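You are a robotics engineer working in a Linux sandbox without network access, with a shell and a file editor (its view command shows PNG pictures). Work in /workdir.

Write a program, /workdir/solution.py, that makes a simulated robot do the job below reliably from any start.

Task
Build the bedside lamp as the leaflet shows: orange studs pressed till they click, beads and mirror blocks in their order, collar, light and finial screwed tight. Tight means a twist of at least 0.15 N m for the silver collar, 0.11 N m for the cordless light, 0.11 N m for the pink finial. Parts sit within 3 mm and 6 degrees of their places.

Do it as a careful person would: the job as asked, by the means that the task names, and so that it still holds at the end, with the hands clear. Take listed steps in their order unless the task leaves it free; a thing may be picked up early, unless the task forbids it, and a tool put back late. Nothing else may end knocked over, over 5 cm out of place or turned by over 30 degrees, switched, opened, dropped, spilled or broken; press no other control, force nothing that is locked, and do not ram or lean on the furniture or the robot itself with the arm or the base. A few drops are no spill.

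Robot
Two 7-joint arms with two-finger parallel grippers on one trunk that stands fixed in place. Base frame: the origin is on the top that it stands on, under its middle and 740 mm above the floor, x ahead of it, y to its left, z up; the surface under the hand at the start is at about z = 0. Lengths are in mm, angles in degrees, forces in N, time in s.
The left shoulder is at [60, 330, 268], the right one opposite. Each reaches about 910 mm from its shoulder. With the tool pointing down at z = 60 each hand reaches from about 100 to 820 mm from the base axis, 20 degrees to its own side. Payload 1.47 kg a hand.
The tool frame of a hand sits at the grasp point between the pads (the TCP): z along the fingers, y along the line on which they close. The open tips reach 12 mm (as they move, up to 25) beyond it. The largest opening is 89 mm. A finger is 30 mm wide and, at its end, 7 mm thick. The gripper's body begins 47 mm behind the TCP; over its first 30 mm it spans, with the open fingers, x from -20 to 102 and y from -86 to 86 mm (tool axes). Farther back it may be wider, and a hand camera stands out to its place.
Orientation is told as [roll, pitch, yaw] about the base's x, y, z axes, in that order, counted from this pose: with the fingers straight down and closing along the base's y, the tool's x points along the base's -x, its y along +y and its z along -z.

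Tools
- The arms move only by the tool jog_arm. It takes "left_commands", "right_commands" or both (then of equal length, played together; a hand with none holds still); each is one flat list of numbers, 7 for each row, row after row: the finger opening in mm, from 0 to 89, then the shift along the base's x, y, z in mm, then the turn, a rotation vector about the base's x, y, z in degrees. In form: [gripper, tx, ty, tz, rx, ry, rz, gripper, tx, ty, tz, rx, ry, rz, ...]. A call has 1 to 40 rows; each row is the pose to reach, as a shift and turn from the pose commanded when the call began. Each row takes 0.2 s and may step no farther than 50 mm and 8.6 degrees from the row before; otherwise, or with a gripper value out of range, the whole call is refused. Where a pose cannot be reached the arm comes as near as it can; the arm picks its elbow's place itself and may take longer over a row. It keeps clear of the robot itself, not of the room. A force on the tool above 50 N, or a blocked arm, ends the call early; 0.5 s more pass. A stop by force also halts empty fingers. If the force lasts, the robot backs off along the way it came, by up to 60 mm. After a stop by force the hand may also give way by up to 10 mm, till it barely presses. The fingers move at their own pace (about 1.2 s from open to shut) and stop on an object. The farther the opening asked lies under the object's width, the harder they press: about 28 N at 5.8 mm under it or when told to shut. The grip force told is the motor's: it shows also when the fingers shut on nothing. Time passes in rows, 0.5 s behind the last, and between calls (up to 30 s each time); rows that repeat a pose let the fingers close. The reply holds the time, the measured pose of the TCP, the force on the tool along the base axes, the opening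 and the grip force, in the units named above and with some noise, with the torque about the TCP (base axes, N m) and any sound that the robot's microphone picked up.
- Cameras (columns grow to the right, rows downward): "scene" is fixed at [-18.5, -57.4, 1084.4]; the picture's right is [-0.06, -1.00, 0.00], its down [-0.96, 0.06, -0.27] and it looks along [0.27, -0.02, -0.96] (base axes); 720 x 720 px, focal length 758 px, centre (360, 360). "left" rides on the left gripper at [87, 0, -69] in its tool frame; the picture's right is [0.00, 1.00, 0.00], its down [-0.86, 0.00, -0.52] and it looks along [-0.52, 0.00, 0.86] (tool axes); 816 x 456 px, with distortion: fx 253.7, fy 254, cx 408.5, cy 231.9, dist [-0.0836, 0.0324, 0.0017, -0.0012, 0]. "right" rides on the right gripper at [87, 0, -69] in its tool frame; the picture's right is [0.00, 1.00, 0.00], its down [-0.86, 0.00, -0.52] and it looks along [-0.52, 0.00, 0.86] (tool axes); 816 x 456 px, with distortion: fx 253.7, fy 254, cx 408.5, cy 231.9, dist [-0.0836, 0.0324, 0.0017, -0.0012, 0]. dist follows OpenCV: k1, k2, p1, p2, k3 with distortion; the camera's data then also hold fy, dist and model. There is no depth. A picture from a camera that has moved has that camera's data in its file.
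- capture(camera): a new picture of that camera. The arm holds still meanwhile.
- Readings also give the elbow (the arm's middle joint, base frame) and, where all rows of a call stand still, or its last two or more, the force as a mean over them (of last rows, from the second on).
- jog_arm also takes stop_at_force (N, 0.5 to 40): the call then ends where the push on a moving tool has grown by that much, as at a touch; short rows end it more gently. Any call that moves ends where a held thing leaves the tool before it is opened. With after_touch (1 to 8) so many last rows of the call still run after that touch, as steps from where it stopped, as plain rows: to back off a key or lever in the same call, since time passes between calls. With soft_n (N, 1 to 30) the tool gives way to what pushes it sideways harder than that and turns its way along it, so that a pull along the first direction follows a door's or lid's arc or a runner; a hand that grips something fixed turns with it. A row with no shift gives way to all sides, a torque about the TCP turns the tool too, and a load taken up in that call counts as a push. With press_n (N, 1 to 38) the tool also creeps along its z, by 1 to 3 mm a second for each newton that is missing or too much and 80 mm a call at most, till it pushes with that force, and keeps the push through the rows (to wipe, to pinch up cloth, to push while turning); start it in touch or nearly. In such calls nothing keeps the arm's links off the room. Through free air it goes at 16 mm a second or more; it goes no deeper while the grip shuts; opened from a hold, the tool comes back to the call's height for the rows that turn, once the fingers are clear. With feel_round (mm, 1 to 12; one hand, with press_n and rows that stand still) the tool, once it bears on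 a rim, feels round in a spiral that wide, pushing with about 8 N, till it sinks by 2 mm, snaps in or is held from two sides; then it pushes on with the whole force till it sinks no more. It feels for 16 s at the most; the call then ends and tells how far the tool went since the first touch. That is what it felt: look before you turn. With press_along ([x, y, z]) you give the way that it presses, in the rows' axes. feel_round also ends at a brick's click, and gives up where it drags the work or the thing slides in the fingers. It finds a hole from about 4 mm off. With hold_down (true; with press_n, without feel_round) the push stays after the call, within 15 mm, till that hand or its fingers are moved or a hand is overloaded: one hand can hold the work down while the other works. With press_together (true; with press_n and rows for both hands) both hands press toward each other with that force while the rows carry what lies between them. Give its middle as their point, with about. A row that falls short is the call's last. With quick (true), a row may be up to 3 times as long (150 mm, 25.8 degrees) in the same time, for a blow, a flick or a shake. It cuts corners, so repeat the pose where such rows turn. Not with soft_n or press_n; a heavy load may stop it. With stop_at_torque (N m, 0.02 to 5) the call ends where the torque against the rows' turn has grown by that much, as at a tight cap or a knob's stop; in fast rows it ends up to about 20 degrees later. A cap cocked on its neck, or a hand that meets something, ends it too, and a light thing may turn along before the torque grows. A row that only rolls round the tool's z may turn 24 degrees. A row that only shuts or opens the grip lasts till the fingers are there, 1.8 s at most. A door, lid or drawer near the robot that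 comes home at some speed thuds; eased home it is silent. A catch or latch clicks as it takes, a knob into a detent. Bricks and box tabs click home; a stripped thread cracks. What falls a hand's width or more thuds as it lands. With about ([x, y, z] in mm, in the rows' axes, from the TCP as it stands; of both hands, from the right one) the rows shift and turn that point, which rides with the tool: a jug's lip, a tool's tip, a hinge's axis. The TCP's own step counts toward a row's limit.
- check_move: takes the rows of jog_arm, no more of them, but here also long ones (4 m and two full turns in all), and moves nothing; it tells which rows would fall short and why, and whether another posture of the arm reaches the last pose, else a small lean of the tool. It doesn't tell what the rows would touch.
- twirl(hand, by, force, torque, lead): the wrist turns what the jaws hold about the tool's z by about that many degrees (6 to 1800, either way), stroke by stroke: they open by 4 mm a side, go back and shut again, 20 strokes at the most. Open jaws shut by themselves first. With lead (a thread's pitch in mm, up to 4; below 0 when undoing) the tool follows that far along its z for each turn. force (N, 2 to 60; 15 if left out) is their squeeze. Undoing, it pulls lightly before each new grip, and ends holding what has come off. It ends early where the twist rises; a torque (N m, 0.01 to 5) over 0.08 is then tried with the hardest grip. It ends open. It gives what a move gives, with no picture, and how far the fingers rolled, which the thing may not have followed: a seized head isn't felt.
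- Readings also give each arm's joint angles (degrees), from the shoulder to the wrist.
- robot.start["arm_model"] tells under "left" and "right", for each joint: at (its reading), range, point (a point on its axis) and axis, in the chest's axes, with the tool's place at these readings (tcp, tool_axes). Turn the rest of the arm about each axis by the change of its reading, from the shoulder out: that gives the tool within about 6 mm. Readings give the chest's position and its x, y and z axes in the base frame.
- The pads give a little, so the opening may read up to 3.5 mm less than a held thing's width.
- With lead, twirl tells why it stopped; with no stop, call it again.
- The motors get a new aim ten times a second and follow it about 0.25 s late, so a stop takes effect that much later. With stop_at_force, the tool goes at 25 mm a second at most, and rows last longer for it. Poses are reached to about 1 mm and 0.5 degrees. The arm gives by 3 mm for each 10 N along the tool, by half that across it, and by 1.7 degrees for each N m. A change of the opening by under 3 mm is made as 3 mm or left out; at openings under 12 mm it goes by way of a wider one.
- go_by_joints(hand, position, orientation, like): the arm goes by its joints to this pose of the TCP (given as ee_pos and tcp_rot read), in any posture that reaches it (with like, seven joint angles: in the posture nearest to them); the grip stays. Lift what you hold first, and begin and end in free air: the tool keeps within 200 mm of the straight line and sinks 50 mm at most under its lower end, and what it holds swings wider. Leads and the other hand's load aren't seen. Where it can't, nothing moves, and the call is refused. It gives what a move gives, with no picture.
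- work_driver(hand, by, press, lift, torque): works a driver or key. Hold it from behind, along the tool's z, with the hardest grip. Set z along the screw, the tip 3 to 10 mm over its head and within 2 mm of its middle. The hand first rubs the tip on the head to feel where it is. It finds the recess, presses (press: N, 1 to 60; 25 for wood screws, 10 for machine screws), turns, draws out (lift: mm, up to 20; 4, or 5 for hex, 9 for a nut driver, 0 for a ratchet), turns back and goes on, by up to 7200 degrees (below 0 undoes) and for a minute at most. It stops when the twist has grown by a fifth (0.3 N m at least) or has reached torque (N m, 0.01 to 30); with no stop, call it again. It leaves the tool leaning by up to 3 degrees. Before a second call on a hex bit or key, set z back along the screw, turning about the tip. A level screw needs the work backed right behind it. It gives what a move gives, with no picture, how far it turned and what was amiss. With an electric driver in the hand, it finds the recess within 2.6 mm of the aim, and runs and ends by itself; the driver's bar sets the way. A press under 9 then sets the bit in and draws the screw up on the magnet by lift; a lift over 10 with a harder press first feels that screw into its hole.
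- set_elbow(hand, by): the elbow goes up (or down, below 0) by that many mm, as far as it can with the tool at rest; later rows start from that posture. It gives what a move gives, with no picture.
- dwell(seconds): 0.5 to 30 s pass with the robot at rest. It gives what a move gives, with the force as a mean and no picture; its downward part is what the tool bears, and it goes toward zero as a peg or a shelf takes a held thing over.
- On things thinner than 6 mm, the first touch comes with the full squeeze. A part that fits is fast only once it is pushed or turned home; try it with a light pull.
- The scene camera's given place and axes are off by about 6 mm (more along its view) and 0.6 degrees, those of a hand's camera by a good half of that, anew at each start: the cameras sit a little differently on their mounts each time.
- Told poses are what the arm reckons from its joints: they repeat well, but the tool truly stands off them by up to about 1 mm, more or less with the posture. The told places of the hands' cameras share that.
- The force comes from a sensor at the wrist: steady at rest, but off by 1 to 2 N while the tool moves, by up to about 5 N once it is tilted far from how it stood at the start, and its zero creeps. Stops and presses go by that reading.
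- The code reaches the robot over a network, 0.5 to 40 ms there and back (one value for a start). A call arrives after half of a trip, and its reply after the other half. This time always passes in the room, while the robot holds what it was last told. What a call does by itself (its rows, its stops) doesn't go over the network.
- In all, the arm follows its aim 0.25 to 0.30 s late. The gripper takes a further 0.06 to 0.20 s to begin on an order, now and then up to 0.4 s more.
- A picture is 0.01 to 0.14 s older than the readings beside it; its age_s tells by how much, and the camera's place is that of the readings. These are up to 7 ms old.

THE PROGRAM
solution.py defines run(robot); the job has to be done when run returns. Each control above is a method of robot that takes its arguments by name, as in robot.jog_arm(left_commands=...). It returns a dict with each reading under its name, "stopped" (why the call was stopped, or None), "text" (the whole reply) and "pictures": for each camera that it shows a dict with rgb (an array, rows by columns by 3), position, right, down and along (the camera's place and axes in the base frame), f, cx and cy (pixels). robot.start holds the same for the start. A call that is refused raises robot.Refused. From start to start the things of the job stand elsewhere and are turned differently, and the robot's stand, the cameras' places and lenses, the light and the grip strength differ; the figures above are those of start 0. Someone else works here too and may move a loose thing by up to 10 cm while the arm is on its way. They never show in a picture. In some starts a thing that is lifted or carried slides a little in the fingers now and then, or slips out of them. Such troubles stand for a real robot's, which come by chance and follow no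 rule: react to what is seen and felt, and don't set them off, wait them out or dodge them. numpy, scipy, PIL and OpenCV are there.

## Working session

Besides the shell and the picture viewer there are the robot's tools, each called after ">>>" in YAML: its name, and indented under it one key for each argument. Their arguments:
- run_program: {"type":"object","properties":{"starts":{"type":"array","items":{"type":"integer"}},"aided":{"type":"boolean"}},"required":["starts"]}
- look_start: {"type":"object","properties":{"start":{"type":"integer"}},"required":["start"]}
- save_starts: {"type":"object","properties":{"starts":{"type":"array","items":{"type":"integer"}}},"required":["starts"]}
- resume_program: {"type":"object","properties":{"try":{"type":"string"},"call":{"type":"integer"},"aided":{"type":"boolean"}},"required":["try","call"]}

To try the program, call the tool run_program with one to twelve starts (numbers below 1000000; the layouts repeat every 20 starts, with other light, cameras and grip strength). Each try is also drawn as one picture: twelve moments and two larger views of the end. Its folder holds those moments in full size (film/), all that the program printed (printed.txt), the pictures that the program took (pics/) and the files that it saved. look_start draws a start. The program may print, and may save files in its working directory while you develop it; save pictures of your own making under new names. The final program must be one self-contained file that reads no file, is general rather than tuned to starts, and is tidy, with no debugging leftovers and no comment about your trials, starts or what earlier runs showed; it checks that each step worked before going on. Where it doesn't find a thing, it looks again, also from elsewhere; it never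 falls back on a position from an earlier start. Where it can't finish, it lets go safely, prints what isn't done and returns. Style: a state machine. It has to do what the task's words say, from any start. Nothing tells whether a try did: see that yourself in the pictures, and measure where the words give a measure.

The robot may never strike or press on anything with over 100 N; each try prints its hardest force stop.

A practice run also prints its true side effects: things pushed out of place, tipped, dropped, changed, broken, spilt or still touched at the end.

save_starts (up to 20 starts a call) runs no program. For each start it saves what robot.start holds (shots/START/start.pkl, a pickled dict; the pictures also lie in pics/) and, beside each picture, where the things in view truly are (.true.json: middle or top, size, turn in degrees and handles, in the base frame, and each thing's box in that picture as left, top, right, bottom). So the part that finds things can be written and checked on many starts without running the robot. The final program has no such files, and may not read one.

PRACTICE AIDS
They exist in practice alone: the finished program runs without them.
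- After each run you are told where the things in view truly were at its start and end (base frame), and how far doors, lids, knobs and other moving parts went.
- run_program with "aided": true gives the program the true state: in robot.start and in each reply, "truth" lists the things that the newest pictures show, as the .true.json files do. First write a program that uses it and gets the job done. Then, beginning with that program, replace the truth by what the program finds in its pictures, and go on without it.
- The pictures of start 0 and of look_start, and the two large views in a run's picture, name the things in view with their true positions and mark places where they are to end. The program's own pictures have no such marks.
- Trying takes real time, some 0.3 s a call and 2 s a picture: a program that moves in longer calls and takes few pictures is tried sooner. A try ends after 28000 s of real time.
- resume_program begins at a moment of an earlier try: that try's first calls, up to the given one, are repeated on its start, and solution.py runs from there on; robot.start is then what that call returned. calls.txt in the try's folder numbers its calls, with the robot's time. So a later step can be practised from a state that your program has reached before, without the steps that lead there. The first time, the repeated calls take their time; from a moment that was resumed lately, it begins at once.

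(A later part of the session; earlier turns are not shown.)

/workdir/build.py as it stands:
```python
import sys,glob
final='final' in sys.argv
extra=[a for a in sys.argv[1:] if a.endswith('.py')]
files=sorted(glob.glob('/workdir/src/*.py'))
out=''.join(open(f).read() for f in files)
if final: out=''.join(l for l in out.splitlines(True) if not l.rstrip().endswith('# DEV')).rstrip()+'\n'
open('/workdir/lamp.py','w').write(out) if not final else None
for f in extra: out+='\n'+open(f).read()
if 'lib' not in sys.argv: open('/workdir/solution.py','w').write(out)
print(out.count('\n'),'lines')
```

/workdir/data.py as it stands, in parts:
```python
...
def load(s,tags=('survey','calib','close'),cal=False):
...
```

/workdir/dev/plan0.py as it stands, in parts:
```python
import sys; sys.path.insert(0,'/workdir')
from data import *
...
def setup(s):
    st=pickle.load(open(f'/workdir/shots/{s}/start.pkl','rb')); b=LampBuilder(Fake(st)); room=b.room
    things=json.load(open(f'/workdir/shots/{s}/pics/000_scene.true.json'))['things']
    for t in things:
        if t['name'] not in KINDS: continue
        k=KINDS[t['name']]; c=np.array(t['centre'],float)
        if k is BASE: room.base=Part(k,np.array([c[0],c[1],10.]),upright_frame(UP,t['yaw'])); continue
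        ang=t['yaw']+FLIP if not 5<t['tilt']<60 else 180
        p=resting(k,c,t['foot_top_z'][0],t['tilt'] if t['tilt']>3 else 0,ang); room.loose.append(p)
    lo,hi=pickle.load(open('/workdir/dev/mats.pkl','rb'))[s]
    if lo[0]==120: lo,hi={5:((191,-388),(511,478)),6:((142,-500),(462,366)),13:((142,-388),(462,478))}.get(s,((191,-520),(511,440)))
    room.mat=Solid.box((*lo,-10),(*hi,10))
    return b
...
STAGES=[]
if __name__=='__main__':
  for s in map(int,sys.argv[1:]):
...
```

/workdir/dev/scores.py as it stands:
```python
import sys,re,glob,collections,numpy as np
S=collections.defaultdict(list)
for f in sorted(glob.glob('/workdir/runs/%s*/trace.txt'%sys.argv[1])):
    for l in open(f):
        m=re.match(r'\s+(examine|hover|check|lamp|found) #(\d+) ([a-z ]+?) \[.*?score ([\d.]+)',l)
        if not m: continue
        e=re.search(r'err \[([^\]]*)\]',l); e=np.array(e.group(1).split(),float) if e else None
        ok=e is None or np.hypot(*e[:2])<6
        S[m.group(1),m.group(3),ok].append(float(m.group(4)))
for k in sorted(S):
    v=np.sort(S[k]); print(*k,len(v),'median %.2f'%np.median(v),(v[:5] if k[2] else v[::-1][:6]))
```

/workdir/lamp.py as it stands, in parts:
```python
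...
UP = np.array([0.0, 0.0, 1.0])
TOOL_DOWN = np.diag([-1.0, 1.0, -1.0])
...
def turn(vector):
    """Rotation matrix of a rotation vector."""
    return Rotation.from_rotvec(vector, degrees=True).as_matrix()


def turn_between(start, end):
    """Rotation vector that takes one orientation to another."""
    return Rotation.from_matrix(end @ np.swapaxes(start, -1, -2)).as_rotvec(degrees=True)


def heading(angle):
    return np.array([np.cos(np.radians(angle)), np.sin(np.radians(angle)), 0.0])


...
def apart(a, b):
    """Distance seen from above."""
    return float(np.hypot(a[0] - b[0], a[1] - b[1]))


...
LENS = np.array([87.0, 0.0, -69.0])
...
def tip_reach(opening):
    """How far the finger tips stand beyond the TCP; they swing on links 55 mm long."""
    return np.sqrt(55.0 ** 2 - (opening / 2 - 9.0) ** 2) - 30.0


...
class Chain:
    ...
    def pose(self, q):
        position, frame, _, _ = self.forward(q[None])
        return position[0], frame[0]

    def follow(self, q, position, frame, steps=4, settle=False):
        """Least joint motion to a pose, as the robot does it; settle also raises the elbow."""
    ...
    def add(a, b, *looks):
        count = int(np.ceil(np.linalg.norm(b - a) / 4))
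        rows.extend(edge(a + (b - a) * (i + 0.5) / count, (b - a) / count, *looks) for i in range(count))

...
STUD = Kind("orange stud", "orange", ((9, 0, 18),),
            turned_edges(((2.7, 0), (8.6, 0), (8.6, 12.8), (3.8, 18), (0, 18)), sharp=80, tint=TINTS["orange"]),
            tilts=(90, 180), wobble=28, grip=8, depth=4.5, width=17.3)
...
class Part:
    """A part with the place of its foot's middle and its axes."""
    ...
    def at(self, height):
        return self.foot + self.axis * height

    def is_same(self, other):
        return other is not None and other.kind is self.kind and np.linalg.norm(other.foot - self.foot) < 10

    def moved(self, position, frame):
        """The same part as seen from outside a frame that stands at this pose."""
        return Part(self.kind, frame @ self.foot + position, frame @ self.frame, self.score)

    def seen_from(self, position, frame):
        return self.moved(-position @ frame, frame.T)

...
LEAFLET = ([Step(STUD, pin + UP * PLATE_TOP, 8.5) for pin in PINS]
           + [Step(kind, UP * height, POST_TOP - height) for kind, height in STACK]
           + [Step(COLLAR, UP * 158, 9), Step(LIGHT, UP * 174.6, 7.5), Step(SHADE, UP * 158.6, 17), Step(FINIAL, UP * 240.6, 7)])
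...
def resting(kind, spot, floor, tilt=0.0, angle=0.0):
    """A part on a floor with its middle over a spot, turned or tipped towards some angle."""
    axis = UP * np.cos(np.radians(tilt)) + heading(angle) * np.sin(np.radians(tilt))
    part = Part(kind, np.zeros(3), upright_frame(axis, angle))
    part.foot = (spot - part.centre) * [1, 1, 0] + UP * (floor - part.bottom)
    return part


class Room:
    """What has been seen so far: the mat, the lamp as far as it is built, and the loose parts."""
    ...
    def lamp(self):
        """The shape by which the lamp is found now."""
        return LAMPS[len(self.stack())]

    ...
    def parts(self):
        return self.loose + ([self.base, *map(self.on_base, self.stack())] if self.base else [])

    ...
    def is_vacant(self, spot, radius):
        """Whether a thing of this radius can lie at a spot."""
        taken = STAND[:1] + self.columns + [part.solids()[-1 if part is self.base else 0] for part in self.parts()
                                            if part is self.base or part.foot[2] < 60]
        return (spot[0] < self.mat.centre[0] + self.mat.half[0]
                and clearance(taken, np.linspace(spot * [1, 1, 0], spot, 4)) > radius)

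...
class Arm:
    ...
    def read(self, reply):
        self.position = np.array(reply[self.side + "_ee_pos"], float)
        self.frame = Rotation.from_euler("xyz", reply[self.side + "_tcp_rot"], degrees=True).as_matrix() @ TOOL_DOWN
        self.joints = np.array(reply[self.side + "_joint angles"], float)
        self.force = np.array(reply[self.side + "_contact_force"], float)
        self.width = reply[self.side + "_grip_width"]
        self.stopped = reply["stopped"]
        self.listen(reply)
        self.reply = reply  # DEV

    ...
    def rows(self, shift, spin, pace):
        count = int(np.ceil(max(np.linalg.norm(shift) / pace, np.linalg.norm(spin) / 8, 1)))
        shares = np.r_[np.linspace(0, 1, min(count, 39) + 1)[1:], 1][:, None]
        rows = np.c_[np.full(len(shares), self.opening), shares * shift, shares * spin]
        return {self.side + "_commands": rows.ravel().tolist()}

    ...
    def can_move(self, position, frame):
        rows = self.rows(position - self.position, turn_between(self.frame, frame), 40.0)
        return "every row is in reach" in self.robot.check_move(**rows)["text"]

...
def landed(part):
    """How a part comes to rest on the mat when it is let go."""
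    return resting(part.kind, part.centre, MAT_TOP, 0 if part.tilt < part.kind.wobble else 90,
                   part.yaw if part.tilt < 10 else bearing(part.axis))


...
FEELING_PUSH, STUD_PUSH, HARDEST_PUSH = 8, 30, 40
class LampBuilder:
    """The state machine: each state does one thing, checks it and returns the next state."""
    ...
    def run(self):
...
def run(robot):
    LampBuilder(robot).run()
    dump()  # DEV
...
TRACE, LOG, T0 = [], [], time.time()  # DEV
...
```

```bash
cd /workdir; cat > dev/mock.py <<'EOF'
"""Kinematic mock with truth-based vision: exercises the state machine's branches."""
import sys; sys.path.insert(0,'/workdir'); sys.path.insert(0,'/workdir/dev')
import os,collections
from plan0 import *
import lamp
class Refused(Exception): pass
class World:
    Refused=Refused
    def __init__(w,s,p):
        b=setup(s); w.start=pickle.load(open(f'/workdir/shots/{s}/start.pkl','rb')); w.start.setdefault('time',0); w.p=p; w.r=np.random.default_rng(s+int(os.environ.get('SEED',0)))
        w.mat,w.base,w.parts=b.room.mat,b.room.base,b.room.loose; w.on=[]; w.fast=set()
        have=collections.Counter(q.kind for q in w.parts)
        for i,k in enumerate((collections.Counter(st.kind for st in LEAFLET)-have).elements()): w.parts.append(resting(k,np.array([260+40*i,-200.,0]),10))
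        w.A={a.side:dict(c=a.chain,q=a.joints.copy(),w=88.8,held=None,F=np.zeros(3),deep=0) for a in b.arms}; w.heard=None; w.t=0
    def luck(w,f=1): return w.r.random()<w.p*f
    def things(w):
        return w.parts+w.on+[w.base]+[a['held'].moved(*a['c'].pose(a['q'])) for a in w.A.values() if a['held']]
    def true(w,part,within):
        T=[t for t in w.things() if t.kind.name==part.kind.name and np.linalg.norm(t.centre-part.centre)<within]
        return min(T,key=lambda t:np.linalg.norm(t.centre-part.centre)) if T else None
    def reply(w,stop=None):
        w.t+=1; r=dict(stopped=stop,text='',time=w.t,heard=w.heard); w.heard=None
        for s,a in w.A.items():
            p,f=a['c'].pose(a['q']); r.update({s+'_ee_pos':p,s+'_tcp_rot':Rotation.from_matrix(f@TOOL_DOWN).as_euler('xyz',degrees=True),s+'_joint angles':a['q'],s+'_contact_force':a['F'],s+'_grip_width':a['w']})
        return r
    def goto(w,a,p,f):
        p0,f0=a['c'].pose(a['q']); v=turn_between(f0,f)
        for s in np.linspace(0,1,5)[1:]: a['q']=a['c'].follow(a['q'][None],(p0+(p-p0)*s)[None],(turn(v*s)@f0)[None],5)[0][0]
    def seat(w,part):
        for st in LEAFLET:
            pl=st.part.moved(w.base.foot,w.base.frame)
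            if st.kind is part.kind and apart(pl.foot,part.foot)<4 and part.foot[2]<pl.foot[2]+st.lead_in+30 and not any(pl.is_same(o) for o in w.on): return st,pl
        return None,None
    def drop(w,a,slip=False):
        part=a['held'].moved(*a['c'].pose(a['q'])); a['held']=None; st,pl=w.seat(part)
        if st and part.foot[2]<pl.foot[2]+st.lead_in and not (part.kind is STUD and id(st) not in w.fast and w.luck(3)): w.on.append(pl); return
        if st or slip: part=resting(part.kind,np.array([w.r.uniform(230,420),w.r.uniform(-300,300),0]),10) if slip else resting(part.kind,w.base.foot+heading(w.r.uniform(0,360))*100,10)
        w.parts.append(landed(part))
    def jog_arm(w,left_commands=None,right_commands=None,stop_at_force=None,press_n=None,feel_round=None):
        a=w.A['left' if left_commands else 'right']; rows=np.reshape(left_commands or right_commands,(-1,7)); assert len(rows)<=40
        d=np.diff(np.vstack([np.zeros(7),rows]),axis=0); assert np.linalg.norm(d[:,1:4],axis=1).max()<=50 and np.linalg.norm(d[:,4:],axis=1).max()<=8.6
        row=rows[-1]; p,f=a['c'].pose(a['q']); stop=None; goal=p+row[1:4]-UP*(a['deep']+(80 if press_n else 0)); floor=-1e3
        if a['held']:
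            part=a['held'].moved(p,f); st,pl=w.seat(part)
            if st:
                floor=max(p[2]-(part.foot[2]-pl.foot[2])+(3.5 if st.kind.twist and id(st) not in w.fast else 0),130 if st.kind is not STUD else 0)
                if part.foot[2]>pl.foot[2]+st.lead_in-.5 and w.luck(1 if press_n else 8): floor=p[2]-(part.foot[2]-pl.foot[2])+st.lead_in
                elif press_n and st.kind is STUD and not w.luck(5): w.fast.add(id(st)); w.heard=None if w.luck(2) else 'snap'
                elif stop_at_force and row[3]>0 and id(st) in w.fast: return w.reply('force')
        elif a['w']<2:
            for st,pl in [(st,st.part.moved(w.base.foot,w.base.frame)) for st in LEAFLET[:4]]:
                if apart(pl.foot,p)<5 and any(pl.is_same(o) for o in w.on):
                    floor=pl.foot[2]+18+tip_reach(0)
                    if floor-goal[2]>7 and id(st) not in w.fast: w.fast.add(id(st)); w.heard='snap'
        a['deep']=0
        if goal[2]<floor:
            if stop_at_force or press_n: stop='force'
            else: a['deep']=floor-goal[2]
            goal[2]=floor
        a['F']=UP*a['deep']/0.3; w.goto(a,goal,turn(row[4:])@f); p,f=a['c'].pose(a['q'])
        if a['held'] and row[0]>a['held'].kind.width: w.drop(a)
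        if not a['held']:
            was,a['w']=a['w'],row[0]
            for L in (w.parts,w.on):
                for t in list(L):
                    g=t.seen_from(p,f).at(t.kind.grip)
                    if row[0]<5<was and abs(g[1])<6 and abs(g[0])<14 and -8<g[2]<30 and not a['held']: a['held']=t.seen_from(p,f); L.remove(t); a['w']=t.kind.width
        return w.reply(stop)
    def go_by_joints(w,hand,position,orientation,like):
        a=w.A[hand]
        if w.luck(.5): raise Refused('no')
        a['q']=np.array(like)
        if a['held'] and w.luck(): w.drop(a,True); a['w']=0
        if w.luck(.15) and w.parts:
            i=w.r.integers(len(w.parts)); t=w.parts[i]; c=np.clip(t.centre+heading(w.r.uniform(0,360))*70,[220,-350,0],[420,350,99])
            if all(apart(c,o.centre)>t.kind.radius+o.kind.radius*1.4+15 for o in w.parts+[w.base] if o is not t): w.parts[i]=resting(t.kind,c,10,90*(t.tilt>45),t.yaw)
        if w.luck(.03):
            d=heading(w.r.uniform(0,360))*30
            for t in w.on+[w.base]: t.foot=t.foot+d
        return w.reply()
    def twirl(w,hand,by,force,torque,lead):
        a=w.A[hand]; stop=None
        if a['held']: w.drop(a); a['w']+=14
        elif not w.luck(3):
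            stop='the twist at the wrist rose to the torque asked for'; w.fast.add(id(LEAFLET[len(w.on)-1]))
        return w.reply(stop)
    def check_move(w,**k): return dict(text='no' if w.luck() else 'every row is in reach')
    def capture(w,camera): return dict(pictures={camera:None})
class FakeView:
    def __init__(v,pic,mount,fingers,opening): v.fingers=fingers; v.position=fingers.foot+fingers.frame@LENS; v.number=0; v.truth=[]
    def cover(v,p): pass
    def shows(v,p): return True
def install(w):
    def rate(part,views): part.score=0.6 if w.true(part,5) and not w.luck() else 0.05; part.evidence=part.score; return part
    def slide(part,views,span):
        t=w.true(part,span*1.4)
        if t: part.foot=part.foot+(t.centre-part.centre)*[1,1,0]
        return part
    def locate(room,kind,spot,views):
        t=w.true(Part(kind,spot-UP*kind.blocks[0][2]/2,np.eye(3)),16); p=Part(kind,t.foot.copy(),t.frame.copy()) if t else resting(kind,spot,10)
        return [rate(p,views)]
    def spots(room,kind,views): return [t.centre for t in w.parts+[w.base] if t.kind.name==kind.name and room.is_vacant(t.centre,0)]
    def fitted(room,views): return room.place if rate(room.place,views).score>.3 and not w.luck(6) else None
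    lamp.View=FakeView; lamp.rate=rate; lamp.slide=slide; lamp.adjust=lambda *a:None
    Room.locate=locate; Room.spots=spots; Room.locate_fitted=fitted; Room.measure_mat=lambda room,v:setattr(room,'mat',w.mat); Room.best_views=lambda room,p,v,most=5:v
    lamp.record=lamp.audit=lamp.in_hand=lambda *a:None
if __name__=='__main__':
    os.makedirs('/tmp/mock%d'%os.getpid(),exist_ok=True); os.chdir('/tmp/mock%d'%os.getpid())
    for s in map(int,sys.argv[2:]):
        w=World(s,float(sys.argv[1])); install(w); t0=time.time(); print('=====',s,os.getcwd(),flush=True); LampBuilder(w).run()
        print('on',len(w.on),'fast',len(w.fast),'calls',w.t,'%.0fs'%(time.time()-t0),flush=True)
EOF
export OMP_NUM_THREADS=1 OPENBLAS_NUM_THREADS=1; (timeout 500 python3 dev/mock.py 0 0 > /tmp/a.txt 2>&1 &  timeout 500 python3 dev/mock.py 0.04 7 > /tmp/b.txt 2>&1; wait); cat /tmp/a.txt /tmp/b.txt | cut -c1-200; grep -A14 CRASH /tmp/mock*/trace.txt | head -60
```

```text
===== 0 /tmp/mock6216
The lamp is built.
on 15 fast 7 calls 405 135s
===== 7 /tmp/mock6215
Step 3: the orange stud does not show in its place.
Step 3: the stud is not on its pin.
Step 3: the orange stud slipped out of the fingers.
Step 3: the orange stud does not show in its place.
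Step 3: the stud is not on its pin.
Step 3: the orange stud is not where it was.
Step 3: the orange stud is not where it was.
Step 3: the orange stud is not where it was.
Step 3: the orange stud is not where it was.
Step 4: the orange stud is not where it was.
Step 4: the orange stud is not where it was.
Step 4: the orange stud is not where it was.
Step 4: the orange stud is not where it was.
Step 4: the orange stud is nowhere to be seen.
Step 4: the orange stud does not show in its place.
Step 4: the orange stud is not where it was.
Step 4: the orange stud is not where it was.
Step 4: the orange stud is not where it was.
Step 4: the orange stud is not where it was.
Step 4: the orange stud is nowhere to be seen.
Step 4: the lamp is not where it was.
Step 7: the pink bead slipped out of the fingers.
Step 7: the pink bead does not show in its place.
Step 7: the pink bead is not on the lamp.
Step 8: the mirror block is not where it was.
Step 9: the blue bead is not where it was.
Step 15: the pink finial is not where it was.
The lamp is built.
on 15 fast 7 calls 1131 180s
```

```bash
cd /tmp/mock6215; grep -v "^      \." trace.txt | awk '/STATE choose 2 sb 5/{f=1} f' | cut -c1-150 | head -40; grep -B12 -m1 "sb 6" trace.txt | cut -c1-150
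```

```text
STATE choose 2 sb 5 t 21 197
STATE search 2 sb 5 t 21 197
STATE choose 2 sb 5 t 22 237
STATE examine 2 sb 5 t 22 237
STATE pick 2 sb 5 t 23 242
STATE examine 2 sb 5 t 24 242
STATE pick 2 sb 5 t 24 248
   grip [-0.  -0.  19.4] [ 1.  -0.  -0.3] opening 53.5 cost 19.3
STATE set_down 2 sb 5 t 28 257
   set down [ 291. -102.   37.] tilt 0
STATE choose 2 sb 5 t 41 263
STATE examine 2 sb 5 t 41 263
STATE pick 2 sb 5 t 41 269
SETBACK the orange stud is not where it was
STATE recover 2 sb 6 t 42 269
STATE choose 2 sb 6 t 42 271
STATE search 2 sb 6 t 42 271
STATE choose 2 sb 6 t 43 278
STATE examine 2 sb 6 t 43 278
STATE pick 2 sb 6 t 43 284
SETBACK the orange stud is not where it was
STATE recover 2 sb 7 t 44 284
STATE choose 2 sb 7 t 44 286
STATE search 2 sb 7 t 44 286
STATE choose 2 sb 7 t 45 294
STATE examine 2 sb 7 t 45 294
STATE pick 2 sb 7 t 45 300
SETBACK the orange stud is not where it was
STATE recover 2 sb 8 t 46 300
STATE choose 2 sb 8 t 46 302
STATE search 2 sb 8 t 46 302
STATE choose 2 sb 8 t 47 310
STATE examine 2 sb 8 t 47 310
STATE pick 2 sb 8 t 48 316
SETBACK the orange stud is not where it was
STATE recover 2 sb 9 t 49 316
STATE choose 2 sb 9 t 49 318
STATE search 2 sb 9 t 49 318
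   way in refused [464.  -1. 226.] [36. 28.  0. 76.  5. 95. 16.]
STATE choose 2 sb 9 t 50 327
   set down [ 291. -102.   37.] tilt 0
      . l jog_a  [ 309.8 -102.   240.4] [ 0 75  0] F [0 0 0] w 53.5    
STATE choose 2 sb 5 t 41 263
STATE examine 2 sb 5 t 41 263
      . l go_by  [429.9 -43.  296. ] [  0 -20 120] F [0 0 0] w 53.5 [ 48  29   0  65  -4 106 -13]   
      . l go_by  [429.9 -43.  236. ] [  0 -20 120] F [0 0 0] w 53.5 [ 47  28   0  76  -4  95 -12]   
      . l jog_a  [412.7 -13.1 141.2] [  0 -20 120] F [0 0 0] w 89.0    
      . l jog_a  [429.9 -43.  236. ] [  0 -20 120] F [0 0 0] w 89.0    
      . l go_by  [464.6  -1.6 236. ] [  0 -20 160] F [0 0 0] w 89.0 [37 27  0 77  6 95 16]   
      . l jog_a  [422.6  13.7 113. ] [  0 -20 160] F [0 0 0] w 89.0    
STATE pick 2 sb 5 t 41 269
SETBACK the orange stud is not where it was
STATE recover 2 sb 6 t 42 269
```

```bash
cd /workdir; rm -rf /tmp/mock*; export OMP_NUM_THREADS=1 OPENBLAS_NUM_THREADS=1; (SEED=100 timeout 560 python3 dev/mock.py 0.05 8 15 19 > /tmp/a.txt 2>&1 &  SEED=200 timeout 560 python3 dev/mock.py 0.08 9 2 4 > /tmp/b.txt 2>&1; wait); cat /tmp/a.txt /tmp/b.txt | cut -c1-120 | uniq -c | sed 's/^ *//; s/orange //; s/mirror //; s/the //g' | tr '\n' '|'; grep -A14 CRASH /tmp/mock*/trace.txt | head -60
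```

```text
1 ===== 8 /tmp/mock6259|1 Step 5: black bead has slid in fingers.|1 Step 5: black bead slipped out of fingers.|1 Step 8: block slipped out of fingers.|1 Step 8: block does not show in its place.|1 Step 10: block is not where it was.|1 Step 12: silver collar did not find its thread.|3 Step 13: cordless light is not where it was.|1 Step 13: go_by_joints was refused.|1 Step 13: lamp is not where it was.|1 The lamp is built.|1 on 15 fast 7 calls 700 134s|1 ===== 15 /tmp/mock6259|1 Step 1: stud has slid in fingers.|1 Step 2: go_by_joints was refused.|2 Step 3: stud is not where it was.|1 Step 4: stud is not where it was.|1 Step 7: go_by_joints was refused.|1 Step 8: block is not where it was.|1 Step 14: pink finial is not where it was.|1 Step 14: pink finial slipped out of fingers.|1 Step 14: lamp shade did not slide on.|1 Step 14: lamp shade does not show in its place.|1 The lamp is built.|1 on 15 fast 7 calls 666 132s|1 ===== 19 /tmp/mock6259|2 Step 4: stud did not click.|1 Step 7: pink bead is not where it was.|1 Step 7: pink bead slipped out of fingers.|1 Step 7: pink bead does not show in its place.|4 Step 7: pink bead is not where it was.|1 Step 7: pink bead is nowhere to be seen.|1 Step 7: pink bead is not on lamp.|4 Step 7: pink bead is not where it was.|1 Step 7: pink bead is nowhere to be seen.|1 Step 7: pink bead is not on lamp.|1 Not done: pink bead, block, blue bead, mirror block, black bead, silver collar, cordless light, lamp shade, pink |1 on 6 fast 4 calls 635 69s|1 ===== 9 /tmp/mock6260|1 Step 1: go_by_joints was refused.|1 Step 1: lamp is not where it was.|2 Step 2: stud did not click.|1 Step 3: stud slipped out of fingers.|1 Step 3: stud does not show in its place.|1 Step 3: go_by_joints was refused.|1 Step 3: block slipped out of fingers.|6 Step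 3: stud is not where it was.|1 Step 4: stud does not show in its place.|1 Step 5: black bead is not where it was.|1 Step 5: black bead slipped out of fingers.|1 Step 5: black bead does not show in its place.|1 Step 5: black bead is not on lamp.|1 Step 5: black bead is not where it was.|1 Step 5: black bead does not show in its place.|2 Step 8: block is not where it was.|1 Step 8: block did not slide on.|1 Step 9: blue bead has slid in fingers.|1 Step 9: lamp is not where it was.|1 Step 9: blue bead slipped out of fingers.|2 Step 13: cordless light is not where it was.|1 Step 14: lamp shade is not where it was.|1 Step 15: pink finial did not find its thread.|1 The lamp is built.|1 on 15 fast 7 calls 1107 191s|1 ===== 2 /tmp/mock6260|2 Step 2: stud did not click.|1 Step 3: lamp is not where it was.|1 Step 5: black bead is not where it was.|1 Step 8: block is not where it was.|1 Step 8: block does not show in its place.|1 Step 9: blue bead does not show in its place.|1 Step 10: block has slid in fingers.|1 Step 10: block slipped out of fingers.|1 Step 10: block does not show in its place.|1 Step 11: black bead is not where it was.|1 Step 14: lamp shade is not where it was.|1 Step 15: pink finial is not where it was.|1 Step 15: pink finial does not show in its place.|1 The lamp is built.|1 on 15 fast 7 calls 763 126s|1 ===== 4 /tmp/mock6260|1 Step 1: stud slipped out of fingers.|1 Step 1: stud does not show in its place.|2 Step 1: stud is not where it was.|1 Step 1: go_by_joints was refused.|2 Step 1: stud did not find its pin.|2 Step 3: go_by_joints was refused.|3 Step 4: stud is not where it was.|1 Step 7: go_by_joints was refused.|1 Step 8: block does not show in its place.|1 Step 9: go_by_joints was refused.|1 Step 13: cordless light is not where it was.|1 Step 13: lamp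 is not where it was.|1 Step 13: cordless light is not where it was.|1 Step 14: go_by_joints was refused.|1 Step 14: lamp shade did not slide on.|1 Step 14: lamp shade slipped out of fingers.|2 Step 15: pink finial is not where it was.|1 Step 15: lamp is not where it was.|1 The lamp is built.|1 on 15 fast 7 calls 835 174s|
```

```bash
cd /workdir; cat > dev/cap.py <<'EOF'
import os
START=int(os.getcwd().split('start')[-1]) if 'start' in os.getcwd() else 0
MOST_SETBACKS=7
if START%2: STUD_PUSH=12
_choose=LampBuilder.choose
def choose(self):
    if time.time()-T0>5400: print('TIME CAP'); return self.give_up
    return _choose(self)
LampBuilder.choose=choose
EOF
python3 build.py dev/cap.py
```

```text
1826 lines
```

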